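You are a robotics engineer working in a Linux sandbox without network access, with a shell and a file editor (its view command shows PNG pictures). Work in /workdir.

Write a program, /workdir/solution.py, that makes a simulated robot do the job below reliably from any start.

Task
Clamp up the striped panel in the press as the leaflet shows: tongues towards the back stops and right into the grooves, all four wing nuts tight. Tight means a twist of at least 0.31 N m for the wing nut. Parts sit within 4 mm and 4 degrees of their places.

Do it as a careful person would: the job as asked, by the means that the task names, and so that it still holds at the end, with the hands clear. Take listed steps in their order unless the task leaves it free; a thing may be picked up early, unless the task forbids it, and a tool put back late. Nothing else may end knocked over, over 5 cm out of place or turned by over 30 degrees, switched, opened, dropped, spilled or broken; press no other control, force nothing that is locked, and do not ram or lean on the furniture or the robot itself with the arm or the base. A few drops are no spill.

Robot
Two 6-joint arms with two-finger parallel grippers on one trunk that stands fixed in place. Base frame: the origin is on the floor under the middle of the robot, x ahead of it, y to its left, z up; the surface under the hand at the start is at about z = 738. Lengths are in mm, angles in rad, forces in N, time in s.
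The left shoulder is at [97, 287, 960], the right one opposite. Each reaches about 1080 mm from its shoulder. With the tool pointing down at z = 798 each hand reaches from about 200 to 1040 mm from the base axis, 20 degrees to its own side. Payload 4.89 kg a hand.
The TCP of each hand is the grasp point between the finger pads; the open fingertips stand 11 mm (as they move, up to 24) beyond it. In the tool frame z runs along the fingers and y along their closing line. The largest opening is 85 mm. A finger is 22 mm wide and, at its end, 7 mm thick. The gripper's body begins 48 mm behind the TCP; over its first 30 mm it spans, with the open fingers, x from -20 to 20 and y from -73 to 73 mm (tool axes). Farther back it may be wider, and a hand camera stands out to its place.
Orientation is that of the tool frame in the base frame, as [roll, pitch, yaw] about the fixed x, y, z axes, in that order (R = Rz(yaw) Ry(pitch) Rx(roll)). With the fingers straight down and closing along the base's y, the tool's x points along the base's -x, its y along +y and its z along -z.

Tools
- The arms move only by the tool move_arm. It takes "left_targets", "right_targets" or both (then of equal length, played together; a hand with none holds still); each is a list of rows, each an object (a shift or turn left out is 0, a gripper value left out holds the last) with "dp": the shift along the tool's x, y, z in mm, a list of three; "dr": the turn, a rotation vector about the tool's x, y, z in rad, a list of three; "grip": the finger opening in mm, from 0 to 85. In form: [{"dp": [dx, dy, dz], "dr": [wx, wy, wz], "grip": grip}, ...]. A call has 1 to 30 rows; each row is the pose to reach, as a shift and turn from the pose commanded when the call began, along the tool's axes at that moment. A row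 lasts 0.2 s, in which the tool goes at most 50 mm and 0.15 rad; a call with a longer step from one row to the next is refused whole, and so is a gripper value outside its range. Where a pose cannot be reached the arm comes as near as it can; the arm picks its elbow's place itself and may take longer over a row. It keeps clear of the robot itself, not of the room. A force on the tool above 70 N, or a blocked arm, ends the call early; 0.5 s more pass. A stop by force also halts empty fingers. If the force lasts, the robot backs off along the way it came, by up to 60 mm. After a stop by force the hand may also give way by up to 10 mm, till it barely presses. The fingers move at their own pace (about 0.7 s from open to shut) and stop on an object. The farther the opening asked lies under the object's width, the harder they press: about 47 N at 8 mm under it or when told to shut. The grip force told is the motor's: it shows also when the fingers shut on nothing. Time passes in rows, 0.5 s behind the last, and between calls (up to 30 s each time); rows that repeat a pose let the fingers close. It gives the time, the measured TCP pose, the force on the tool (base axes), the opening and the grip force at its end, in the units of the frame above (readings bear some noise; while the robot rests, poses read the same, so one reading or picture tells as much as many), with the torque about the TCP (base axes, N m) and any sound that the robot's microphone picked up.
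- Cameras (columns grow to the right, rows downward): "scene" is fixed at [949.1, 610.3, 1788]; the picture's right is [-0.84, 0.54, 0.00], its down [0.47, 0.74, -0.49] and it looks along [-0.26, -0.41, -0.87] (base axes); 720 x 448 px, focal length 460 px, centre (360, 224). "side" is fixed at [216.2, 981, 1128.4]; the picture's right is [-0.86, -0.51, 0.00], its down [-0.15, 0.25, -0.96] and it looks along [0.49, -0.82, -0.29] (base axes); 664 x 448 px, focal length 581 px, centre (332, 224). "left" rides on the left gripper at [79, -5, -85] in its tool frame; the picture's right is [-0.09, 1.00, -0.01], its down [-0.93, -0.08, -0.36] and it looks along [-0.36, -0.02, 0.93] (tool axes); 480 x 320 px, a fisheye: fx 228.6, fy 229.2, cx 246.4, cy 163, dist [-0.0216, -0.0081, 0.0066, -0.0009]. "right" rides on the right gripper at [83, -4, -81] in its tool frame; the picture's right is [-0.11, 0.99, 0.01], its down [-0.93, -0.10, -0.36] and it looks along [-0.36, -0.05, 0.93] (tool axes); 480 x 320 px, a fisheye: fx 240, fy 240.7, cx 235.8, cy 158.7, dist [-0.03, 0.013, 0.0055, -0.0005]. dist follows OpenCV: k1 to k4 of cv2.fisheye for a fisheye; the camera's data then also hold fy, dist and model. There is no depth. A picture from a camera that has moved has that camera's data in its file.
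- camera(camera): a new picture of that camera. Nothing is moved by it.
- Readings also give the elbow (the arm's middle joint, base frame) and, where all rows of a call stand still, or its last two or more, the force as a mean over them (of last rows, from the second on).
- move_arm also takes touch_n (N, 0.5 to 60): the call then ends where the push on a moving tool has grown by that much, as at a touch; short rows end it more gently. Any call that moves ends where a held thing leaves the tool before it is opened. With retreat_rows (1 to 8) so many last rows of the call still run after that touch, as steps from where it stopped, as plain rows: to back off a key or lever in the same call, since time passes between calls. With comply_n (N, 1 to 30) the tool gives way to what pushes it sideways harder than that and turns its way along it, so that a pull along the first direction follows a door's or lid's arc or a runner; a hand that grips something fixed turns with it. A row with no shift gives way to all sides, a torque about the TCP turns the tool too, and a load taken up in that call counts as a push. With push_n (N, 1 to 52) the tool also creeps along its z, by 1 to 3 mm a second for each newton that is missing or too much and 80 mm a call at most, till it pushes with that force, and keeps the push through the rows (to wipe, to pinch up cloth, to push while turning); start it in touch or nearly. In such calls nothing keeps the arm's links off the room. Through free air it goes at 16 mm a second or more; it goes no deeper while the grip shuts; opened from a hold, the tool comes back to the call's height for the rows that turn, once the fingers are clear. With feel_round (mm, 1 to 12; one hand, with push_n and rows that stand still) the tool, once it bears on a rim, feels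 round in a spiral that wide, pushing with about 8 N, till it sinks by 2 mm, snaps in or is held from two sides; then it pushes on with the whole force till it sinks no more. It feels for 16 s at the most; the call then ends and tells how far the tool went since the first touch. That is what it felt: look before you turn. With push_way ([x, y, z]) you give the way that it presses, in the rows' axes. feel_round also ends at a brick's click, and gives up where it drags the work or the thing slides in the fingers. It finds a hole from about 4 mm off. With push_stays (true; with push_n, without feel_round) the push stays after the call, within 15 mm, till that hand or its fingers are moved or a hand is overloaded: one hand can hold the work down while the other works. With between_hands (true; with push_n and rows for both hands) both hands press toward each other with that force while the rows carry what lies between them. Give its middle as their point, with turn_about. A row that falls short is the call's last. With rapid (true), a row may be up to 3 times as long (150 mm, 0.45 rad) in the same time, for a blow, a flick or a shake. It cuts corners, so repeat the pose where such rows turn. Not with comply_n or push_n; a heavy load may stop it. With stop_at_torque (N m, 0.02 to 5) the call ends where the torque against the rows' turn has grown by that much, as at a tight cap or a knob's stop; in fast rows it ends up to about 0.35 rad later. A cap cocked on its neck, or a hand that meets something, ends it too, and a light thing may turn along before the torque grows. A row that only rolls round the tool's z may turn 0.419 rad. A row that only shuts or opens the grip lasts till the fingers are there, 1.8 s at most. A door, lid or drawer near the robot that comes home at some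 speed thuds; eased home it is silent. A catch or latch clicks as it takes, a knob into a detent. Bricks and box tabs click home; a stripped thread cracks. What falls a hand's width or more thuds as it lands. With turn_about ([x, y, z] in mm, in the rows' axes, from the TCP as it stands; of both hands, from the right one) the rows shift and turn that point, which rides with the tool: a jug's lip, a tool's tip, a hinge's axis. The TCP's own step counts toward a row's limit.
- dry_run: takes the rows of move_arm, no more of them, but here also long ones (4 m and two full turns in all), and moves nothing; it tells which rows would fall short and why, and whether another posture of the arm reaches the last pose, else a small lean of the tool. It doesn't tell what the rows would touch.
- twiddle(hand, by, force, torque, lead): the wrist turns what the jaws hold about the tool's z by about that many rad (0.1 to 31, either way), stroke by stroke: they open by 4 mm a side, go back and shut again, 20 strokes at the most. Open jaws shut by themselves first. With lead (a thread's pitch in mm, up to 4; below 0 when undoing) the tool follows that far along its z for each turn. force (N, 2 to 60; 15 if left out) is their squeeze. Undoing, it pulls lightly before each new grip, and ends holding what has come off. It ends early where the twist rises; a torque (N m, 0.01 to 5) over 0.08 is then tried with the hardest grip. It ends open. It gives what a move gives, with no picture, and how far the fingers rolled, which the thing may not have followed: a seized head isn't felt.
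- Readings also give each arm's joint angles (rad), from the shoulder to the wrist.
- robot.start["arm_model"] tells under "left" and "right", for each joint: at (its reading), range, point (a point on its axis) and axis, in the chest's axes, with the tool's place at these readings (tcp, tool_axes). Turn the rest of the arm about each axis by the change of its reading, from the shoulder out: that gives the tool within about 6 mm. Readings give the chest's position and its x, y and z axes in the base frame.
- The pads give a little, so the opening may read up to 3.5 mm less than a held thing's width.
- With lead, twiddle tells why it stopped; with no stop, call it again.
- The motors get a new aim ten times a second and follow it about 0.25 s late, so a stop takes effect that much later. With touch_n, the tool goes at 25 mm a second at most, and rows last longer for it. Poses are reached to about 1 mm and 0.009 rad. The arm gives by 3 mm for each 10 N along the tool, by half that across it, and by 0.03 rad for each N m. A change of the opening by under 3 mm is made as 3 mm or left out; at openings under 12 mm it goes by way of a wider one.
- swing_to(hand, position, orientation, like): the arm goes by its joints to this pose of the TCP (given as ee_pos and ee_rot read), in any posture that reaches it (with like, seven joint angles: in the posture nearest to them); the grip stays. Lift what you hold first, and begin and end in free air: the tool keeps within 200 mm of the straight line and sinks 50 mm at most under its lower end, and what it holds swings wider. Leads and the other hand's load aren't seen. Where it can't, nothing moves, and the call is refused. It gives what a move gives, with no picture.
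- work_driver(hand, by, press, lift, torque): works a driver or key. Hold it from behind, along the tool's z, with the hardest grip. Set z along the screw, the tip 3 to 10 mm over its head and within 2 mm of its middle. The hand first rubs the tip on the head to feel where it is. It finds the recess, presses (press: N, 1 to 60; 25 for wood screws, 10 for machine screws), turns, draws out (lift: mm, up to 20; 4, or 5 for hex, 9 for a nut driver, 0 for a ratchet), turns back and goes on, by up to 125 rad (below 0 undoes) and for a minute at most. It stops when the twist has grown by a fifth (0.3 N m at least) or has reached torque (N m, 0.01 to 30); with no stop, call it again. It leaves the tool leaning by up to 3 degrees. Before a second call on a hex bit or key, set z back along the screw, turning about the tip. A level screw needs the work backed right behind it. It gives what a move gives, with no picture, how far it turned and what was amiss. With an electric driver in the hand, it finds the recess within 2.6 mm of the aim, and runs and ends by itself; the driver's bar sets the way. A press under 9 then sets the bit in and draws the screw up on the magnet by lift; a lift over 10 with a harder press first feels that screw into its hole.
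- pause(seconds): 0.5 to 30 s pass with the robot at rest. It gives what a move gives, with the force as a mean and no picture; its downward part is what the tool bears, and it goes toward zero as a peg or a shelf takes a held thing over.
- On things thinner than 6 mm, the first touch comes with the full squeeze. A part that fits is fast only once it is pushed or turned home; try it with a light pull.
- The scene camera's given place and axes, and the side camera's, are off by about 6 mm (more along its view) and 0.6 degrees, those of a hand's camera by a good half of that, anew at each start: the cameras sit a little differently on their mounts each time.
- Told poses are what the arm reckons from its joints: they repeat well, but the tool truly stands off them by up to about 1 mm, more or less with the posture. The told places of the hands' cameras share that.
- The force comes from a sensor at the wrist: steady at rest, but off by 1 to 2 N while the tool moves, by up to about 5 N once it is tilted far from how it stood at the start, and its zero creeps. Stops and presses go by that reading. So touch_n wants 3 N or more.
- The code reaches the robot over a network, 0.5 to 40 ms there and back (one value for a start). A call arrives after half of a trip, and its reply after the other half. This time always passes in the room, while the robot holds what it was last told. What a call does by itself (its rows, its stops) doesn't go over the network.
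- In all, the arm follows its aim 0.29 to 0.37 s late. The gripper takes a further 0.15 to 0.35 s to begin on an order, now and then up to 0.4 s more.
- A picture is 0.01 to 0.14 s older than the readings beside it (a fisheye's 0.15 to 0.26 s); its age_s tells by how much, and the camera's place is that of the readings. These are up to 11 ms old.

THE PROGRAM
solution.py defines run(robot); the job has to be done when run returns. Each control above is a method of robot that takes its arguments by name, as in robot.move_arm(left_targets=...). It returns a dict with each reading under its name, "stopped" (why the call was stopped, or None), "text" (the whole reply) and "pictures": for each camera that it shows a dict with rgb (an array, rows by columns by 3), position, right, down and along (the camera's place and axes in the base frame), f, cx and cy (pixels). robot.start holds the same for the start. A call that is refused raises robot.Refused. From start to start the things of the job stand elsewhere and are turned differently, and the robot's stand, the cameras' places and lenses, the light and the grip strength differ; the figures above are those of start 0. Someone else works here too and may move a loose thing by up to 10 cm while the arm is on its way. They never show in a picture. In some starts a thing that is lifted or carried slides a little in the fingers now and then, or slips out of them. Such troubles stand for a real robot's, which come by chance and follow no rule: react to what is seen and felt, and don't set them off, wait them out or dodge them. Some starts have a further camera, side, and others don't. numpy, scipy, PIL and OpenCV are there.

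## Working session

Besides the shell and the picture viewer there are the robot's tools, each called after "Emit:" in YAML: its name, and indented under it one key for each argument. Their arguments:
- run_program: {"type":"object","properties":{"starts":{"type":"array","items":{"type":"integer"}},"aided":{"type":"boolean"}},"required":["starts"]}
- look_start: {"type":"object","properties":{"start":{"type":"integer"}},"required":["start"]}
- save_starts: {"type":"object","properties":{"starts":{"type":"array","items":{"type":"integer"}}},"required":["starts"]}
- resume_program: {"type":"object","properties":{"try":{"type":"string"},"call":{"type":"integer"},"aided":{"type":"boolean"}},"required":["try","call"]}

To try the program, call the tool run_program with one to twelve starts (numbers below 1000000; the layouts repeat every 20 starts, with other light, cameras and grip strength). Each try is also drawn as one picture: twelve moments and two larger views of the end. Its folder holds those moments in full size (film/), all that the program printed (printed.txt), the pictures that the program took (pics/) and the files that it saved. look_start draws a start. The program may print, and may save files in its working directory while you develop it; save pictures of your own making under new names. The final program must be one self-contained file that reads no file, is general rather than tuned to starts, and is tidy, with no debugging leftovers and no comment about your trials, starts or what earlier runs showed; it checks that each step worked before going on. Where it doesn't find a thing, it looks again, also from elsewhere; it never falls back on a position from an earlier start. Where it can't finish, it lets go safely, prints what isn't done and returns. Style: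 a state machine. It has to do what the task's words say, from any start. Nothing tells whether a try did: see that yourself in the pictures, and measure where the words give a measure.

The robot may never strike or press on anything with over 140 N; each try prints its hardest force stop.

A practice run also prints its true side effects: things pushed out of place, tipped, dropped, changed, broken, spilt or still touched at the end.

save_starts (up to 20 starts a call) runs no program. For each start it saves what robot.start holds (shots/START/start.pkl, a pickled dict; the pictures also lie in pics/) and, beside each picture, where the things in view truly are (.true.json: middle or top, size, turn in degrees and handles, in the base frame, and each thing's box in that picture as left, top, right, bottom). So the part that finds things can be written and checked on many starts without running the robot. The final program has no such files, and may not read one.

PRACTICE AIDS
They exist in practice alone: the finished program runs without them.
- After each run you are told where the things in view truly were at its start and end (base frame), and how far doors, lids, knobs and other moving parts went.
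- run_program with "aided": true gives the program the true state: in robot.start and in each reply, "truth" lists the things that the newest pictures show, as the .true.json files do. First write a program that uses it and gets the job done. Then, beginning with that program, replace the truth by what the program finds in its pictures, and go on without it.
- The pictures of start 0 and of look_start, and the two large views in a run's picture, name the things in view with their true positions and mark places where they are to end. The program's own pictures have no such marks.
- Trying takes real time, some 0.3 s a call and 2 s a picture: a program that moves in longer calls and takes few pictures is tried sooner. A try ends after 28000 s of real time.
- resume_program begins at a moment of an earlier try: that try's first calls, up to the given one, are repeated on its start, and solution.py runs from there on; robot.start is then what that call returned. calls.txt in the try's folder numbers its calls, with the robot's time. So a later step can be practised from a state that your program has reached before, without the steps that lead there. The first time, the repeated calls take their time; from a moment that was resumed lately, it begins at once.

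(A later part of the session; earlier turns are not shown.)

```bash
            raise Mishap("the fingers met something in front of the stave")
        hand.feel(home - forward * 8 - hand.aim, 15, step=5)
        for force, step in ((22, 1.5), (48, 1.0)):
            hand.feel(home + forward * 20 - hand.aim, force, step)
            if (home - hand.place) @ forward < 1.5:
                break
        hand.move(hand.place - forward * 8, axes)
        view = self.look_at(hand, seat.place + axes[:, 0] * 20, axes, 150)
        stave, support = fit(Body(PLAIN_STAVE, seat.place, seat.axes, seat.scale), [view], [5, 5, 0, 0, 0, 0.03, 0],
                             (7, 4, 2), [press])
        along, across, _ = abs(seat.local(stave.place))
        if support < 0.5 or along > 3 or across > 2 or abs(wrap(stave.yaw - seat.yaw)) > 0.015:
            raise Mishap("the stave is not home")
        self.staves[row] = seat
        self.staves_home += 1
        return self.choose_step

    def lay_bar(self):
        """Threads a bar on a pair of studs and lowers it on to the panel."""
        bars = self.stock("bar")
        if self.bars:
            side = -np.sign(self.press.local(self.bars[0].place)[1])
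        else:
            side = np.sign(self.press.local(bars[0].body.place)[1])
        taken = self.fetch(bars, self.hands, stick_grasps, lambda press: [
            Body(BAR, press.world([0, side * RAIL_Y, self.BED + STAVE_HEIGHT]), turn_z(press.yaw + yaw), press.scale)
            for yaw in (0, PI)])
        if not taken:
            return self.choose_step
        hand, seat = taken
        studs = (STUD_TOP - self.BED - STAVE_HEIGHT) * seat.scale
        for x, y, yaw in ((0, 0, 0), (0, 1.2, 0), (0, -1.2, 0), (1.2, 0, 0), (-1.2, 0, 0), (0, 0, 0.01), (0, 0, -0.01)):
            target = seat.shifted(x, y).turned(yaw=yaw)
            if not self.bring(hand, target, studs + 4):
                raise Mishap("the bar has shifted in the fingers")
            if abs(self.lower(hand, target)) < 4:
                self.bars.append(seat)
                hand.release(hand.gap + 14)
                hand.rise(50)
                return self.choose_step
        raise Mishap("the bar does not go over the studs")

    def stance(self, hand, screw):
        """The direction in which a hand faces a stud, and the least lean with which it reaches it."""
        place = screw.top(hand.press) + UP * 55
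        yaw = hand.heading(place)
        leans = [lean for lean in np.arange(0, 0.41, 0.02) if hand.spare_reach(place, pointing_down(yaw, lean)) > 16]
        return yaw, min(leans, default=np.inf)

    def start_nut(self):
        """Sets a nut on a bare stud, gives it a first turn and tries it with a light pull."""
        screw = next(screw for screw in self.screws if not screw.caught_at)
        nuts = self.stock("nut")
        nearer = self.nearer_hand(nuts[0].body.place)
        hand = min(self.hands, key=lambda hand: self.stance(hand, screw)[1] + 0.05 * (hand is not nearer))
        yaw, lean = self.stance(hand, screw)
        if not np.isfinite(lean):
            raise Stuck(f"no hand reaches the {screw.name} stud")
        taken = self.fetch(nuts, [hand], lambda part: nut_grasps(part, lean), lambda press: [
            Body(NUT, screw.top(press), turn_z(yaw + 0.3 + side * PI / 2), press.scale) for side in (1, -1)])
        if not taken:
            return self.choose_step
        seat = taken[1]
        for radius, angle in [(0, 0), *itertools.product((1.6, 3.0), np.arange(6) * PI / 3)]:
            target = seat.shifted(radius * np.cos(angle), radius * np.sin(angle))
            if not self.bring(hand, target, 4):
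                raise Mishap("the nut has shifted in the fingers")
            if self.lower(hand, target, 4) < -5:
                continue
            nut = hand.held_body()
            hand.move(*tool_pose(hand.load, nut.turned(yaw=-0.6).shifted(z=-0.5)), roll=0.1)
            hand.feel(UP * 7, 4, step=1.2)
            if hand.held_body().place[2] - nut.place[2] < 3:
                screw.caught_at, screw.turned, screw.yaw = nut.place[2], 0.6, hand.held_body().yaw
                hand.release(hand.gap + 14)
                return self.run_down
        raise Mishap("the nut does not take the thread")

    def engage(self, hand, screw):
        """Stands the fingers either side of a nut's wings, with the wrist wound back for a stroke."""
        nut, (heading, lean) = screw.nut(hand.press), self.stance(hand, screw)
        wound = 1.2 + wrap(screw.yaw - heading - 1.2, PI)
        axes = pointing_down(heading, lean) @ turn_z(-wound)
        place = nut.world([0, 0, 16]) - axes[:, 2] * (fingertip(self.SPANNER_GAP) - 7 * nut.scale)
        opening = WING_SPAN * nut.scale + 14
        if np.linalg.norm(hand.aim - place) < 12:
            hand.release(opening)
            hand.move(place)
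            hand.move(place, axes, roll=0.4 if hand.aim_axes[:, 2] @ axes[:, 2] > 1 - 1e-9 else 0.128, rest=1)
        else:
            self.disengage()
            self.travel(hand, place + UP * 34, axes, grip=opening, rest=1)
            if hand.feel(place - hand.aim, 8, step=5):
                raise Mishap(f"the fingers met something at the {screw.name} nut")
        hand.move(grip=self.SPANNER_GAP, rest=1)
        if hand.gap > self.SPANNER_GAP + 6:
            screw.yaw += PI / 2
            raise Mishap(f"the wings of the {screw.name} nut stand across the fingers")

    def disengage(self):
        for hand in self.hands:
            if any(np.linalg.norm(hand.place - screw.top(self.press)) < 45 for screw in self.screws):
                hand.release(WING_SPAN * self.press.scale + 14)
                hand.rise(40)

    def stroke(self, hand, screw, angle, limit, pace):
        """Turns a nut on by an angle, or until it resists with the limit; notes the twist that it then has."""
        self.engage(hand, screw)
        start, zero = hand.aim_axes, hand.torque
        hand.move(axes=start @ turn_z(self.BACKLASH - 0.2), roll=0.3)
        stopped = hand.attempt(axes=start @ turn_z(self.BACKLASH + angle), roll=pace, stop_at_torque=limit)
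        rolled = hand.yaw_and_lean(hand.place, start)[0] - hand.yaw_and_lean(hand.place, hand.axes)[0]
        advance = max(rolled - self.BACKLASH, 0.0)
        screw.turned += advance
        screw.yaw -= advance
        screw.twist = limit if stopped and "torque grew" in stopped else 0.0
        if stopped and not screw.twist:
            raise Mishap(f"the {hand.name} arm was stopped at the {screw.name} nut")
        return advance, (hand.torque - zero) @ hand.axes[:, 2]

    def run_down(self):
        """Runs the newest nut down to just above the bar; one nut alone would tip the bar."""
        screw = next(screw for screw in self.screws if screw.caught_at and screw.turned < self.FREE_RUN - 1)
        hand = min(self.hands, key=lambda hand: (np.linalg.norm(hand.place - screw.top(self.press)) > 60,
                                                 self.stance(hand, screw)[1]))
        while screw.turned < self.FREE_RUN - 0.1 and not screw.twist:
            self.stroke(hand, screw, min(PI, self.FREE_RUN - screw.turned), self.SNUG + 0.1, 0.35)
        return self.choose_step

    def tighten(self):
        """Draws the two nuts of a bar down by turns, so that the bar stays level."""
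        side = next(screw.y for screw in self.screws if screw.twist < self.ENOUGH)
        hand = self.left if side > 0 else self.right
        pair = [screw for screw in reversed(self.screws) if screw.y == side]
        for limit, pace in ((self.SNUG, 0.15), (self.TIGHT, 0.05), (self.TIGHT, 0.05)):
            for _ in range(6):
                for screw in pair:
                    self.stroke(hand, screw, PI, limit, pace)
                if all(screw.twist for screw in pair):
                    break
            else:
                raise Stuck("a nut turns without getting tight")
        self.disengage()
        return self.choose_step

    def free_hands(self):
        for hand in self.hands:
            if hand.part and hand.gap < 3:
                hand.part = hand.load = None
            if hand.place[2] < self.table + 150:
                hand.rise(self.table + 150 - hand.place[2], step=15)
            if hand.part:
                self.put_aside(hand)

    def recover(self):
        self.free_hands()
        return self.find_bearings

    def withdraw(self):
        try:
            self.free_hands()
            for hand in self.hands:
                self.park(hand)
        except (Mishap, Stuck, self.robot.Refused) as trouble:
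            print(f"Trouble in withdrawing: {trouble}.")
        undone = [f"stave {row + 1} is not home" for row in range(self.staves_home, len(self.STAVE_KINDS))]
        undone += [f"bar {number + 1} is not laid" for number in range(len(self.bars), 2)]
        undone += [f"the {screw.name} nut is not tight" for screw in self.screws if screw.twist < self.ENOUGH]
        print(f"Not done: {', '.join(undone)}." if undone else "The panel is clamped up.")


def run(robot):
    Job(robot).run()
E
cat > dev/trace.py <<'E'


# ---- development tracing
import pickle, time, traceback, builtins
np.set_printoptions(precision=2, suppress=True, linewidth=220)
_L = open('trace.txt', 'w'); _G = {'t': 0, 'n': 0, 'job': None, 'views': []}
def _log(*a):
    builtins.print('%4d %6.1f' % (_G['n'], _G['t']), *a, file=_L, flush=True)
def print(*a):
    _log('PRINT', *a); builtins.print('[%d]' % _G['n'], *[str(x)[:110] for x in a])
def _rel(p):
    j = _G['job']
    return np.asarray(p) if not (j and j.press) else (np.asarray(p) - j.press.place) @ j.press.axes
class _Robot:
    def __init__(s, r): s.r = r; s.start = r.start; s.Refused = r.Refused
    def __getattr__(s, k):
        def f(**kw):
            o = getattr(s.r, k)(**kw); _G['n'] += 1; _G['t'] = o.get('time', _G['t'])
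            ex = [l for l in o['text'].split('\n') if l and not l.startswith(('time', 'left_', 'right_', 'chest'))]
            if k != 'camera':
                h = 'left' if 'left_targets' in kw or kw.get('hand') == 'left' else 'right'
                _log('   .', h[0], len(kw.get(h + '_targets', ())), {a: b for a, b in kw.items() if 'targets' not in a} or '', _rel(o[h + '_ee_pos']), 'F', np.array(o[h + '_force']), 'Tz', o[h + '_ft_torque'][2], 'gap', o[h + '_finger_gap'], ' '.join(e[:150] for e in ex))
            return o
        return f
def _wrap(cls, name, after=None, before=None):
    f = getattr(cls, name)
    @functools.wraps(f)
    def g(self, *a, **k):
        if before: before(self, *a, **k)
        r = f(self, *a, **k)
        if after: _log(name, after(self, r, *a, **k))
        return r
    setattr(cls, name, g)
def _b(b): return '%s %.1f' % (_rel(b.place), np.degrees(b.yaw))
def _snap(name):
    def f(j):
        _log('STATE', name)
        rb = j.robot
        for o in (j, *j.hands): o.robot = None
        try: pickle.dump(_pack(j), open('state_%d.pkl' % _G['n'], 'wb'))
        finally:
            for o in (j, *j.hands): o.robot = rb
    return f
_SH = {k: v for k, v in globals().items() if isinstance(v, Shape)}
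def _pack(o, memo=None):
    memo = {} if memo is None else memo
    if isinstance(o, Shape): return {'@shape': [k for k, v in _SH.items() if v is o][0]}
    if isinstance(o, (list, tuple)): return [_pack(x, memo) for x in o]
    if type(o).__name__ in ('Job', 'Hand', 'Body', 'Part', 'Screw', 'Grasp'):
        if id(o) not in memo:
            memo[id(o)] = d = {'@cls': type(o).__name__}; d.update({k: _pack(v, memo) for k, v in vars(o).items()})
        return memo[id(o)]
    return o
def _unpack(o, memo):
    if isinstance(o, list): return [_unpack(x, memo) for x in o]
    if isinstance(o, dict) and '@shape' in o: return _SH[o['@shape']]
    if isinstance(o, dict) and '@cls' in o:
        if id(o) not in memo:
            memo[id(o)] = x = object.__new__(globals()[o['@cls']]); vars(x).update({k: _unpack(v, memo) for k, v in o.items() if k != '@cls'})
        return memo[id(o)]
    return o
for _n in 'find_bearings sort_staves lay_stave push_home lay_bar start_nut run_down tighten recover withdraw check_work'.split():
    if hasattr(Job, _n): _wrap(Job, _n, before=_snap(_n))
_wrap(Bench, 'calibrate', lambda s, r, h: (h.name, h.press.place, round(np.degrees(h.press.yaw), 2), round(h.press.scale * 260, 1), h.mount * [1, 1, 1, 1e3, 1e3, 1e3]))
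_wrap(Bench, 'survey', lambda s, r, *a: '; '.join(p.kind + ' ' + _b(p.body) for p in s.loose))
_wrap(Bench, 'inspect', lambda s, r, p: (p.kind, p.tongued, p.groove, _b(p.body)))
_wrap(Bench, 'best_grasp', lambda s, r, p, c: (p.kind, r[0] and r[0].name, r[1] and (r[1].offset, r[1].axes[:, 2], round(r[1].opening - r[1].width, 1)), round(r[2], 1)))
_wrap(Bench, 'sight_load', lambda s, r, h, *a: (r, h.load.place, 1e3 * rotvec(h.load.axes @ _G['la'].T)), lambda s, h, *a: (_G.update(la=h.load.axes), _log('load before', h.load.place)))
_wrap(Bench, 'lower', lambda s, r, *a, **k: round(r, 2))
_wrap(Job, 'stroke', lambda s, r, h, sc, *a, **k: (sc.name, np.array(r), 'half turns %.2f' % (sc.turned / PI), sc.twist))
def _wf(name, fmt):
    f = globals()[name]
    def g(*a, **k):
        r = f(*a, **k); _log('  ', name, fmt(r, *a)); return r
    globals()[name] = g
_wf('best_fit', lambda r, g, *a: '%s sup %.2f moved %s' % (_b(r[0]), r[1], g[0].local(r[0].place)))
_wf('tongue_sign', lambda r, *a: (a[2], round(r, 2)))
_wf('groove_sign', lambda r, *a: (a[2], round(r, 2)))
_look = Hand.look
def _look2(h):
    v = _look(h); _G['views'].append(dict(n=_G['n'], hand=h.name, place=h.place, axes=h.axes, gap=h.gap, view={**vars(v), 'rgb': v.rgb.astype(np.uint8), 'usable': np.packbits(v.usable)})); return v
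Hand.look = _look2
def run(robot):
    rb = _Robot(robot); job = Job(rb)
    try:
        if '_RESUME' in globals():
            _G['n'], state, first = pickle.loads(_RESUME); old = _unpack(state, {})
            for new, h in zip(job.hands, old.hands): vars(h).update({k: v for k, v in vars(new).items() if k not in vars(h)})
            vars(job).update(vars(old))
            for o in (job, *job.hands): o.robot = rb
            real = job.find_bearings
            def once():
                job.find_bearings = real
                return globals()[first](job) if first in globals() else getattr(job, first)
            job.find_bearings = once
        _G['job'] = job
        job.run()
    except Exception:
        _log(traceback.format_exc()); builtins.print(traceback.format_exc()[-600:])
    finally:
        pickle.dump(_G['views'], open('views.pkl', 'wb'))
E
cat > build.py <<'E'
"""build.py [final] | [resume TRY N FIRST [extra.py]]"""
import sys,glob,pickle
s=''.join(open(f).read() for f in sorted(glob.glob('/workdir/src/*.py')))
a=sys.argv[1:]
if a[:1]!=['final']: s+=open('/workdir/dev/trace.py').read()
if a[:1]==['resume']:
    s+='\n_RESUME=%r\n'%pickle.dumps((int(a[2]),pickle.load(open(f'/workdir/runs/{a[1]}/state_{a[2]}.pkl','rb')),a[3]))
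    for f in a[4:]: s+=open(f).read()
elif a[:1]==['with']:
    for f in a[1:]: s+=open(f).read()
compile(s,'solution.py','exec'); open('/workdir/solution.py','w').write(s)
E
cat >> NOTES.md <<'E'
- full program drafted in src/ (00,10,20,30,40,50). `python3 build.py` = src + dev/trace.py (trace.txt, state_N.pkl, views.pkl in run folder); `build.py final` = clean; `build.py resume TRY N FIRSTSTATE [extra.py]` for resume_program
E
python3 build.py
cat > tmp/g1.py <<'E'
import sys; sys.path.insert(0,'/workdir/dev')
from ds import *
rb=types.SimpleNamespace(start=pickle.load(open('shots/0/start.pkl','rb')),Refused=KeyError)
for s in sorted(SETS):
    P,press,V=setup(s); J=S.Job(rb); J.press=J.left.press=J.right.press=press
    J.leaflet=S.find_leaflet([V(h+'s%d'%i) for h in ('left','right') for i in range(4)],press)
    for t in truths(P):
        k=AB.get(t['name'])
        if not k: continue
        b=S.Body({'G':S.PLAIN_STAVE,'B':S.BAR,'n':S.NUT}.get(k,S.TONGUED_STAVE),[*t['centre'][:2],press.place[2]],S.turn_z(np.radians(t['yaw'])),press.scale)
        p=S.Part({'W':'walnut','B':'bar','n':'nut'}.get(k,'pine'),b.shifted(y=-2.5*(k in 'MTW'))); p.groove=float(k!='T'); p.k=k; J.loose.append(p)
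    out=[]; t0=time.process_time()
    def pick(h,p,g):
        out.append('%s%s%s%.1f'%(p.k,h.name[0],'' if g.fit_for_work else '[%.0f,%.1f]'%(g.offset[0],np.arccos(-g.axes[2,2])),J.roominess(p,g))); J.loose.remove(p); h.part=p; h.load=S.Body(p.body.shape,-g.offset@g.axes,g.axes.T,press.scale)
    def aside(h):
        h.part.body=J.free_spot(h); J.loose.append(h.part); out[-1]+='>'
    J.pick=pick; J.put_aside=aside
    class Done(Exception): pass
    def bring(h,t,hh): raise Done(t)
    J.bring=bring
    for i in range(25):
        st=J.choose_step()
        if st.__name__=='tighten': break
        try: st()
        except Done as d:
            if st.__name__=='lay_stave': J.staves.append(J.stave_seat(press,len(J.staves))); J.staves_home+=1
            elif st.__name__=='lay_bar': J.bars.append(d.args[0])
            else:
                sc=next(x for x in J.screws if not x.caught_at); sc.caught_at=press.place[2]+84; sc.yaw=0; sc.turned=22
        except S.Stuck as e: out.append(str(e)); break
    print(s,' '.join(out).replace('4.0',''),'%.1fs'%(time.process_time()-t0))
E
python3 tmp/g1.py
```

```text
41 Gl Wr Ml Wr Tl[-110,0.0]> Tl Bl Bl nr[0,0.0]> nl nr nr nr 0.8s
42 Gr Wl Ml Wl Tr[-105,0.0]> Tl Bl Bl nl nr nr nr 0.6s
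43 Gl Wr Ml Wl Tr Bl Bl nr nr nr nr 0.3s
44 Gl Wl Ml Wl Tl Br Br[114,0.3]> Br nl nr nr nr[12,0.5]> nr 0.8s
45 Gl Wr Ml Wl Tl Bl Br nr nr nr nr 0.3s
46 Gl Wl Ml Wl[103,0.0]> Wr Tl Br Br nr[0,0.0]> nl nr nr nr[-0,0.4]> nr 1.1s
48 Gl Wl Ml Wl Tr Br Bl nl nr nr nr 0.3s
49 Gl Wl Mr Wl Tl Br Bl nr nr nr nr 0.3s
50 Gl Wl Ml Wl Tl Br Br[-73,0.0]> Bl nr[0,0.0]> nl nr nr nr 1.3s
51 Gl Wl Ml Wl Tl Br Br nr nr nr nr 0.3s
52 Gl Wr Ml[72,0.0]> Ml Wl Tr[99,0.0]> Tl Bl Bl nl nr nr nr 0.9s
53 Gl Wl Ml Wl[-93,0.0]> Wr Tl Br Br[-97,0.0]> Br nr[0,0.0]> nl nr nr nr 1.5s
54 Gl Wl Ml Wl Tl[104,0.0]> Tl Br Br nr nr nr nr 0.7s
56 Gr Wl Mr Wl[115,0.3]> Wl Tl Bl Bl nr nr nr nr 0.6s
57 Gl Wr Mr Wl Tl Bl Bl[-50,0.0]> Bl nl nr nr nr 0.9s
58 Gl Wl Ml[55,0.0]> Ml Wl Tr Bl Br[-117,0.3]> Bl nl nr nr nr 1.4s
```

Emit:
run_program:
  starts: [0,41,44]

```text
start 0: the program ran to its end; ended at 1299 s after 730 calls; force stops 10, the hardest at 148 N; side effects: pp nut2 was turned back after it was tightened; picture: runs/016_start0/film.png
truly, at the start (base frame, mm): grooved pine stave middle [692.0, 204.0, 748.0], turned 175.0 degrees; walnut stave middle [534.0, -286.0, 748.0], turned -4.0 degrees; middle pine stave middle [783.0, 538.0, 748.0], turned -24.0 degrees; walnut stave middle [732.0, 463.0, 748.0], turned 164.0 degrees; tongued pine stave middle [634.0, 355.0, 748.0], turned -11.0 degrees; red clamp bar middle [644.0, -177.0, 749.0], turned -7.0 degrees; red clamp bar middle [671.0, 272.0, 749.0], turned 179.0 degrees; wing nut middle [728.0, -245.0, 749.0], turned 10.0 degrees; wing nut middle [859.0, -242.0, 749.0], turned -13.0 degrees; wing nut middle [567.0, -435.0, 749.0], turned 44.0 degrees; wing nut middle [793.0, -541.0, 749.0], turned 90.0 degrees
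truly, at the end (base frame, mm): grooved pine stave middle [762.0, 4.0, 785.0], turned -89.0 degrees; walnut stave middle [732.0, 4.0, 785.0], turned -89.0 degrees; middle pine stave middle [699.0, 4.0, 785.0], turned -89.0 degrees; walnut stave middle [666.0, 3.0, 785.0], turned -89.0 degrees; tongued pine stave middle [634.0, 3.0, 785.0], turned -89.0 degrees; red clamp bar middle [693.0, -77.0, 806.0], turned -179.0 degrees; red clamp bar middle [690.0, 85.0, 806.0], turned -180.0 degrees; wing nut middle [806.0, 87.0, 829.0], turned 86.0 degrees; wing nut middle [575.0, 84.0, 829.0], turned 105.0 degrees; wing nut middle [808.0, -77.0, 830.0], turned 122.0 degrees; wing nut middle [577.0, -80.0, 830.0], turned 128.0 degrees
[535] Trouble: the wings of the front left nut stand across the fingers.
[536] Trouble: the left arm was stopped: stopped in row 3 (left hand): the force on the tool passed its limit at 82 
[537] Trouble: the left arm was stopped: stopped in row 2 (left hand): the held thing left the tool; the commanded p
[618] Trouble: the wings of the front left nut stand across the fingers.
[619] Trouble: the left arm was stopped: stopped in row 3 (left hand): the force on the tool passed its limit at 86 
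[620] Trouble: the left arm was stopped: stopped in row 3 (left hand): the force on the tool passed its limit at 85 
[621] Trouble: the left arm was stopped: stopped in row 3 (left hand): the force on the tool passed its limit at 148
[672] Trouble: the wings of the front left nut stand across the fingers.
[673] Trouble: the left arm was stopped: stopped in row 3 (left hand): the force on the tool passed its limit at 86 
[674] Trouble: the left arm was stopped: stopped in row 3 (left hand): the force on the tool passed its limit at 85 
[675] Trouble: the left arm was stopped: stopped in row 3 (left hand): the force on the tool passed its limit at 123
[726] Trouble: the wings of the front left nut stand across the fingers.
[727] Trouble: the left arm was stopped: stopped in row 3 (left hand): the force on the tool passed its limit at 87 
[728] Trouble: the left arm was stopped: stopped in row 3 (left hand): the force on the tool passed its limit at 85 
[729] Trouble: the left arm was stopped: stopped in row 3 (left hand): the force on the tool passed its limit at 85 
[730] Trouble in withdrawing: the left arm was stopped: stopped in row 3 (left hand): the held thing left the tool; 
[730] Not done: the front left nut is not tight, the back right nut is not tight, the front right nut is not tight.

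start 41: the program ran to its end; ended at 1486 s after 824 calls; force stops 0; side effects: none; picture: runs/016_start41/film.png
truly, at the start (base frame, mm): grooved pine stave middle [848.0, 297.0, 755.0], turned 165.0 degrees; walnut stave middle [757.0, -154.0, 755.0], turned -3.0 degrees; middle pine stave middle [779.0, 409.0, 755.0], turned -25.0 degrees; walnut stave middle [631.0, -296.0, 755.0], turned 177.0 degrees; tongued pine stave middle [850.0, 150.0, 755.0], turned -19.0 degrees; red clamp bar middle [806.0, 237.0, 756.0], turned -4.0 degrees; red clamp bar middle [826.0, 518.0, 756.0], turned -11.0 degrees; wing nut middle [655.0, -374.0, 756.0], turned 142.0 degrees; wing nut middle [862.0, -358.0, 756.0], turned 40.0 degrees; wing nut middle [561.0, -388.0, 756.0], turned 103.0 degrees; wing nut middle [700.0, -450.0, 756.0], turned 137.0 degrees
truly, at the end (base frame, mm): grooved pine stave middle [856.0, -23.0, 790.0], turned -101.0 degrees; walnut stave middle [828.0, -17.0, 790.0], turned -101.0 degrees; middle pine stave middle [797.0, -12.0, 790.0], turned -101.0 degrees; walnut stave middle [766.0, -6.0, 790.0], turned -101.0 degrees; tongued pine stave middle [565.0, 30.0, 755.0], turned 80.0 degrees; red clamp bar middle [806.0, 237.0, 756.0], turned -4.0 degrees; red clamp bar middle [826.0, 518.0, 756.0], turned -11.0 degrees; wing nut middle [655.0, -374.0, 756.0], turned 142.0 degrees; wing nut middle [862.0, -358.0, 756.0], turned 40.0 degrees; wing nut middle [561.0, -388.0, 756.0], turned 103.0 degrees; wing nut middle [700.0, -450.0, 756.0], turned 137.0 degrees
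[123] Trouble: the stave does not meet the fence.
[227] Trouble: the stave does not meet the fence.
[312] Trouble: the stave does not meet the fence.
[354] Trouble: the stave does not meet the fence.
[396] Trouble: the stave does not meet the fence.
[438] Trouble: the stave does not meet the fence.
[480] Trouble: the stave does not meet the fence.
[522] Trouble: the stave does not meet the fence.
[564] Trouble: the stave does not meet the fence.
[606] Trouble: the stave does not meet the fence.
[648] Trouble: the stave does not meet the fence.
[690] Trouble: the stave does not meet the fence.
[732] Trouble: the stave does not meet the fence.
[774] Trouble: the stave does not meet the fence.
[816] Trouble: the stave does not meet the fence.
[824] Not done: stave 5 is not home, bar 1 is not laid, bar 2 is not laid, the back left nut is not tight, the front

start 44: the program ran to its end; ended at 1302 s after 742 calls; force stops 0; side effects: none; picture: runs/016_start44/film.png
truly, at the start (base frame, mm): grooved pine stave middle [690.0, 349.0, 753.0], turned -159.0 degrees; walnut stave middle [709.0, 442.0, 753.0], turned 33.0 degrees; middle pine stave middle [678.0, 192.0, 753.0], turned 12.0 degrees; walnut stave middle [510.0, 460.0, 753.0], turned -167.0 degrees; tongued pine stave middle [714.0, 276.0, 753.0], turned -168.0 degrees; red clamp bar middle [831.0, -128.0, 754.0], turned 10.0 degrees; red clamp bar middle [861.0, -229.0, 754.0], turned 4.0 degrees; wing nut middle [656.0, -219.0, 754.0], turned -172.0 degrees; wing nut middle [1049.0, -227.0, 754.0], turned 168.0 degrees; wing nut middle [720.0, -463.0, 754.0], turned 1.0 degrees; wing nut middle [974.0, -287.0, 754.0], turned 78.0 degrees
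truly, at the end (base frame, mm): grooved pine stave middle [851.0, 34.0, 787.0], turned -76.0 degrees; walnut stave middle [823.0, 27.0, 787.0], turned -76.0 degrees; middle pine stave middle [793.0, 20.0, 787.0], turned -76.0 degrees; walnut stave middle [764.0, 13.0, 787.0], turned -76.0 degrees; tongued pine stave middle [734.0, 5.0, 787.0], turned -76.0 degrees; red clamp bar middle [769.0, 92.0, 807.0], turned 14.0 degrees; red clamp bar middle [804.0, -56.0, 807.0], turned 14.0 degrees; wing nut middle [873.0, 119.0, 831.0], turned -97.0 degrees; wing nut middle [1049.0, -227.0, 754.0], turned 168.0 degrees; wing nut middle [663.0, 67.0, 831.0], turned 136.0 degrees; wing nut middle [910.0, -30.0, 831.0], turned -64.0 degrees
[442] Trouble: the nut is no longer where it was.
[464] Trouble: the nut is no longer where it was.
[485] Trouble: the nut is no longer where it was.
[506] Trouble: the nut is no longer where it was.
[527] Trouble: the nut is no longer where it was.
[548] Trouble: the nut is no longer where it was.
[571] Trouble: the nut is no longer where it was.
[593] Trouble: the nut is no longer where it was.
[614] Trouble: the nut is no longer where it was.
[635] Trouble: the nut is no longer where it was.
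[656] Trouble: the nut is no longer where it was.
[677] Trouble: the nut is no longer where it was.
[698] Trouble: the nut is no longer where it was.
[719] Trouble: the nut is no longer where it was.
[740] Trouble: the nut is no longer where it was.
[742] Not done: the back left nut is not tight, the front left nut is not tight, the back right nut is not tight, th
```

```bash
cd /workdir && ls && wc -l src/* dev/* && cat src/00_head.py src/10_vision.py
```

```text
build.py
dev
pics
runs
shots
solution.py
src
start0
tmp
   25 src/00_head.py
  318 src/10_vision.py
  174 src/20_things.py
  171 src/30_hand.py
   76 src/40_grasps.py
  567 src/50_job.py
   38 dev/base.py
   31 dev/cam.py
   46 dev/collect.py
   12 dev/dbg.py
   29 dev/ds.py
   56 dev/exp.py
   14 dev/mont.py
  101 dev/trace.py
 1658 total
"""Clamps up the striped panel: five staves, two bars and four wing nuts go into the press.

Lengths are in mm and angles in rad. All seeing is done with the hands' cameras, which are first calibrated on the press.
"""
import functools
import itertools

import cv2
import numpy as np
from scipy import ndimage
from scipy.spatial.transform import Rotation

PI = np.pi
UP = np.array([0.0, 0.0, 1.0])
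MOUNT_SPREAD = np.array([4.0, 4.0, 5.0, 0.01, 0.01, 0.01])
WORK_AREA = ((250.0, 1200.0), (-760.0, 800.0))
ROUGH_TABLE_HEIGHT = 738.0


class Mishap(Exception):
    """A step went wrong; it may succeed after a new look at the table."""


class Stuck(Exception):
    """The job cannot be finished."""
# ---------------------------------------------------------------- geometry

def turn(vector):
    return Rotation.from_rotvec(np.asarray(vector, float)).as_matrix()


def turn_z(angle):
    return turn([0.0, 0.0, angle])


def rotvec(matrix):
    return Rotation.from_matrix(matrix).as_rotvec()


def wrap(angle, period=2 * PI):
    return (angle + period / 2) % period - period / 2


def unit(vectors):
    return vectors / (np.linalg.norm(vectors, axis=-1, keepdims=True) + 1e-12)


def ramp(values, none, full):
    return np.clip((values - none) / (full - none), 0.0, 1.0)


def dotted(corners, spacing):
    """Points along the straight ways from corner to corner."""
    corners = np.array(corners, float)
    return np.concatenate([np.linspace(start, end, int(np.linalg.norm(end - start) / spacing) + 2)
                           for start, end in zip(corners, corners[1:])])


def grid(xs, ys, zs):
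    return np.stack(np.meshgrid(xs, ys, zs, indexing="ij"), -1).astype(float)


class View:
    """One picture of a hand's fisheye camera, with a correction of the camera's told place."""

    def __init__(self, picture, mount, table_tone):
        self.rgb = picture["rgb"].astype(np.float32)
        self.table_tone = table_tone
        self.told_place = np.array(picture["position"], float)
        left, _, right = np.linalg.svd(np.array([picture[k] for k in ("right", "down", "along")], float))
        self.told_axes = left @ right
        self.focal = np.array([picture["f"], picture["fy"]])
        self.centre = np.array([picture["cx"], picture["cy"]]) - 0.5
        self.dist = np.array(picture["dist"], float)
        rows, cols = np.indices(self.rgb.shape[:2])
        self.usable = np.hypot((cols - self.centre[0]) / self.focal[0], (rows - self.centre[1]) / self.focal[1]) < 0.98
        self.usable[:2] = self.usable[-2:] = self.usable[:, :2] = self.usable[:, -2:] = False
        self.set_mount(mount)

    def set_mount(self, mount):
        self.place = self.told_place + mount[:3] @ self.told_axes
        self.axes = turn(mount[3:6]) @ self.told_axes

    def _stretch(self, angle):
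        return np.polyval(np.r_[self.dist[::-1], 1.0], angle * angle)

    def project(self, points):
        local = (np.asarray(points, float) - self.place) @ self.axes.T
        radius = np.hypot(local[..., 0], local[..., 1]) + 1e-9
        angle = np.minimum(np.arctan2(radius, local[..., 2]), 1.6)
        return local[..., :2] * (angle * self._stretch(angle) / radius)[..., None] * self.focal + self.centre

    def sees(self, pixels):
        col = np.clip(np.rint(pixels[..., 0]).astype(int), 0, self.usable.shape[1] - 1)
        row = np.clip(np.rint(pixels[..., 1]).astype(int), 0, self.usable.shape[0] - 1)
        return self.usable[row, col]

    def colours(self, pixels):
        flat = pixels.reshape(pixels.shape[0], -1, 2).astype(np.float32)
        found = cv2.remap(self.rgb, flat, None, cv2.INTER_LINEAR, borderMode=cv2.BORDER_REPLICATE)
        return found.reshape(pixels.shape[:-1] + (3,))

    def tones(self, pixels):
        """Lightness, redness and yellowness, as logarithms and against the table's."""
        red, green, blue = np.moveaxis(np.log(self.colours(pixels) + 3.0), -1, 0)
        return np.stack([green, red - green, green - blue], -1) - self.table_tone

    def hide(self, corners):
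        """Marks the picture of the convex body with these corners as unusable."""
        blend = np.linspace(0, 1, 6)[:, None, None, None]
        pixels = self.project((corners[:, None] * blend + corners[None] * (1 - blend)).reshape(-1, 3))
        mask = self.usable.astype(np.uint8)
        cv2.fillConvexPoly(mask, cv2.convexHull(np.rint(pixels).astype(np.int32)), 0)
        self.usable = mask > 0


class Plan:
    """A level patch as seen from straight above, blended from views; the steepest view counts most."""

    def __init__(self, views, area, height, pixel):
        (x0, x1), (y0, y1) = area
        self.pixel = pixel
        self.points = grid(np.arange(x0, x1, pixel), np.arange(y0, y1, pixel), [height])[:, :, 0]
        total, weights = 0.0, 1e-12
        for view in views:
            pixels = view.project(self.points)
            weight = view.sees(pixels) * unit(view.place - self.points)[..., 2] ** 12
            total, weights = total + view.tones(pixels) * weight[..., None], weights + weight
        self.tones = (total / weights[..., None]).astype(np.float32)
        self.seen = weights > 1e-4

    def offsets(self, reach):
        """The x and y of the cells of a filter kernel."""
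        cells = int(reach / self.pixel) + 1
        return np.mgrid[-cells:cells + 1, -cells:cells + 1] * self.pixel

    @staticmethod
    def contrast(values, inside, around):
        """At each cell, the mean of the values under one kernel less that under another."""
        return cv2.filter2D(values, -1, (inside / inside.sum() - around / around.sum()).astype(np.float32))

    def largest_patch(self, mask):
        """The outline of the largest patch of the mask, in mm."""
        mask = cv2.morphologyEx((mask & self.seen).astype(np.uint8), cv2.MORPH_OPEN, np.ones((5, 5)))
        outlines = cv2.findContours(mask, cv2.RETR_EXTERNAL, cv2.CHAIN_APPROX_NONE)[0]
        cols, rows = max(outlines, key=cv2.contourArea, default=np.zeros((1, 1, 2), int))[:, 0].T
        return self.points[rows, cols, :2].astype(np.float32)


class Shape:
    """Boxes, upright posts and level rings at nominal size, which give the edges that a camera can see."""

    def __init__(self, boxes=(), posts=(), rings=(), lines=None, spacing=5.0):
        self.boxes = np.array(boxes, float).reshape(-1, 2, 3)
        self.posts = list(posts)
        self.spacing = spacing
        if lines is None:
            lines = [line for box in self.boxes for line in self.box_edges(box)]
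        pieces = [self._line(*line) for line in lines] + [self._ring(*ring) for ring in rings]
        self.points, self.tangents = (np.concatenate(part) for part in zip(*pieces))
        cores = [((x - .7 * r, y - .7 * r, low), (x + .7 * r, y + .7 * r, high - .5)) for x, y, r, low, high in self.posts]
        self.solids = np.concatenate([self.boxes, np.array(cores, float).reshape(-1, 2, 3)])

    @staticmethod
    def box_edges(box):
        corners = list(itertools.product(*np.transpose(box)))
        return [(corners[i], corners[i | bit]) for i in range(8) for bit in (1, 2, 4) if not i & bit]

    def _line(self, start, end):
        start, end = np.array(start, float), np.array(end, float)
        length = np.linalg.norm(end - start)
        count = int(max(length / self.spacing, min(length / 2.5, 12))) if length > 6 else 0
        share = np.linspace(2.0, length - 2.0, count)[:, None] / max(length, 1.0)
        return start + (end - start) * share, np.tile(unit(end - start), (count, 1))

    @staticmethod
    def _ring(x, y, z, radius):
        angle = np.linspace(0, 2 * PI, 20, endpoint=False)
        out = np.c_[np.cos(angle), np.sin(angle), 0 * angle]
        return [x, y, z] + radius * out, np.cross(UP, out)

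    def outline(self, eye):
        """Edge points and their directions, with the posts' flanks as seen from the eye."""
        pieces = [(self.points, self.tangents)]
        for x, y, radius, low, high in self.posts:
            towards = eye[:2] - [x, y]
            if np.linalg.norm(towards) > 2 * radius:
                for sign in (-1, 1):
                    angle = np.arctan2(towards[1], towards[0]) + sign * np.arccos(radius / np.linalg.norm(towards))
                    flank = [x + radius * np.cos(angle), y + radius * np.sin(angle)]
                    pieces.append(self._line(flank + [low], flank + [high]))
        return (np.concatenate(part) for part in zip(*pieces))

    def blocks(self, points, eye):
        """Tells for each point whether the shape stands between it and the eye."""
        way = (eye - points)[:, None, None, :]
        reach = (self.solids + np.array([[0.05], [-0.05]]) - points[:, None, None, :]) / np.where(abs(way) < 1e-9, 1e-9, way)
        enter, leave = reach.min(2).max(2), reach.max(2).min(2)
        return ((np.maximum(enter, 0) < np.minimum(leave, 1))).any(1)


class Body:
    """A shape at a place, turned and scaled."""

    def __init__(self, shape, place, axes, scale):
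        self.shape, self.place, self.axes, self.scale = shape, np.array(place, float), axes, scale

    @property
    def yaw(self):
        return float(np.arctan2(self.axes[1, 0], self.axes[0, 0]))

    @property
    def corners(self):
        return self.world([corner for box in self.shape.solids for corner in itertools.product(*box.T)])

    def world(self, points):
        return self.place + self.scale * np.asarray(points, float) @ self.axes.T

    def local(self, points):
        return (np.asarray(points, float) - self.place) @ self.axes / self.scale

    def blocks(self, points, eye):
        return self.shape.blocks(self.local(points), self.local(eye))

    def distance(self, points):
        """How near the points come to the body; below zero inside it."""
        low, high = self.shape.solids[:, 0], self.shape.solids[:, 1]
        outside = abs(self.local(points).reshape(-1, 1, 3) - (low + high) / 2) - (high - low) / 2
        return self.scale * float(np.min(np.linalg.norm(np.maximum(outside, 0), axis=2) + np.minimum(outside.max(2), 0)))

    def surface(self):
        """Points along the edges of the body's solids."""
        edges = [edge for box in self.shape.solids for edge in Shape.box_edges(box)]
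        return self.world(np.concatenate([dotted(edge, 5.0) for edge in edges]))

    def turned(self, roll=0.0, pitch=0.0, yaw=0.0):
        return self.moved(np.array([0.0, 0.0, 0.0, roll, pitch, yaw, 0.0]))

    def shifted(self, x=0.0, y=0.0, z=0.0):
        return self.moved(np.array([x, y, z, 0.0, 0.0, 0.0, 0.0]))

    def moved(self, change):
        """The body shifted and turned along its own axes, and scaled, by the seven numbers given."""
        return Body(self.shape, self.place + self.axes @ change[:3], self.axes @ turn(change[3:6]), self.scale + change[6])


def clearance(points, bodies):
    return min((body.distance(points) for body in bodies), default=np.inf)


# ---------------------------------------------------------------- fitting shapes to the edges in pictures

class EdgeMatch:
    """Pairs the edge points of a body that a view should show with the picture's edges near them."""

    STEP = 0.5

    def __init__(self, view, body, reach, others=()):
        self.view = view
        eye = body.local(view.place)
        points, tangents = body.shape.outline(eye)
        pixels = view.project(body.world(points))
        along = view.project(body.world(points + tangents)) - pixels
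        keep = view.sees(pixels) & ~body.shape.blocks(points, eye) & (np.linalg.norm(along, axis=1) > 0.15)
        for other in others:
            keep &= ~other.blocks(body.world(points), view.place)
        points, pixels, along = points[keep], pixels[keep], along[keep]
        stride = np.linalg.norm(along, axis=1) * body.shape.spacing
        along = unit(along)
        normals = along[:, ::-1] * [1, -1]
        room = self._room(pixels, along, normals, stride)
        keep = room > 3.0
        self.points, self.normals = points[keep], normals[keep]
        self.offsets, self.weights = np.zeros((2, int(keep.sum())))
        if keep.any():
            self._search(pixels[keep], along[keep], np.minimum(reach, np.maximum(room[keep] / 2, reach - 2.0)), reach)
        self.targets = pixels[keep] + self.normals * self.offsets[:, None]

    @staticmethod
    def _room(pixels, along, normals, stride):
        """How far each point lies from the next edge that runs beside it; edges close together blur into one."""
        apart = pixels[None] - pixels[:, None]
        across = abs(np.einsum("ijk,ik->ij", apart, normals))
        ahead = abs(np.einsum("ijk,ik->ij", apart, along))
        beside = (abs(along @ along.T) > 0.97) & (ahead < 0.6 * stride[:, None]) & (across > 0.35)
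        return np.where(beside, across, 99.0).min(1, initial=99.0)

    def _search(self, pixels, along, limit, reach):
        steps = np.arange(-reach - 2, reach + 2.01, self.STEP)
        grid = (pixels[:, None, None] + self.normals[:, None, None] * steps[None, :, None, None]
                + along[:, None, None] * np.linspace(-1.5, 1.5, 4)[None, None, :, None])
        profile = np.sqrt(self.view.colours(grid).mean(2) + 10.0)
        slope = np.linalg.norm(ndimage.gaussian_filter1d(profile, 1.4, axis=1, order=1), axis=2) / self.STEP
        before, here, after = slope[:, :-2], slope[:, 1:-1], slope[:, 2:]
        steps = steps[1:-1]
        peak = (here > before) & (here >= after) & (abs(steps) <= limit[:, None]) & self.view.sees(grid[:, 1:-1, 1])
        merit = np.where(peak, here * np.exp(-0.5 * (steps / (0.8 * reach)) ** 2), 0.0)
        pick = np.arange(len(pixels)), merit.argmax(1)
        curve = np.minimum(before[pick] - 2 * here[pick] + after[pick], -1e-9)
        self.offsets = steps[pick[1]] + self.STEP * np.clip(0.5 * (before[pick] - after[pick]) / curve, -1, 1)
        self.weights = np.where(merit[pick] > 0, np.clip((here[pick] - 0.12) / 0.3, 0.0, 1.0), 0.0)

    def errors(self, body):
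        return ((self.view.project(body.world(self.points)) - self.targets) * self.normals).sum(1)


def refine(errors, weights, start, spread, softness):
    """A few robust Gauss-Newton steps; spread tells how far each number may stray from zero (0: held)."""
    values, free = start.copy(), np.flatnonzero(spread)
    for _ in range(3):
        base = errors(values)
        slopes = np.stack([(errors(values + 1e-4 * spread[i] * np.eye(len(values))[i]) - base) * 1e4 for i in free], 1)
        trust = weights / (1 + (base / softness) ** 2) ** 2
        normal = slopes.T @ (slopes * trust[:, None]) + np.eye(len(free))
        values[free] -= spread[free] * np.linalg.solve(normal, slopes.T @ (base * trust) + values[free] / spread[free])
    return values


def fit(body, views, spread, reaches=(8, 5, 3, 2), others=(), mount=None):
    """Fits a body to the views; gives it with the share of its edges that the pictures bear out.

    With a mount, that correction of the camera's place is fitted too, and changed in place.
    """
    values = np.r_[np.zeros(7), np.zeros(6) if mount is None else mount]
    spread = np.r_[spread, np.zeros(6) if mount is None else MOUNT_SPREAD]

    def errors(trial):
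        if mount is not None:
            mount[:] = trial[7:]
            for view in views:
                view.set_mount(mount)
        moved = body.moved(trial)
        return np.concatenate([match.errors(moved) for match in matches])

    support = 0.0
    for reach in reaches:
        matches = [EdgeMatch(view, body.moved(values), reach, others) for view in views]
        weights = np.concatenate([match.weights for match in matches] + [[]])
        if np.count_nonzero(weights) < 10:
            return body, 0.0
        values = refine(errors, weights, values, spread, reach / 2)
        support = float(np.mean((weights > 0.1) & (abs(errors(values)) < 1.0)))
    return body.moved(values), support
```

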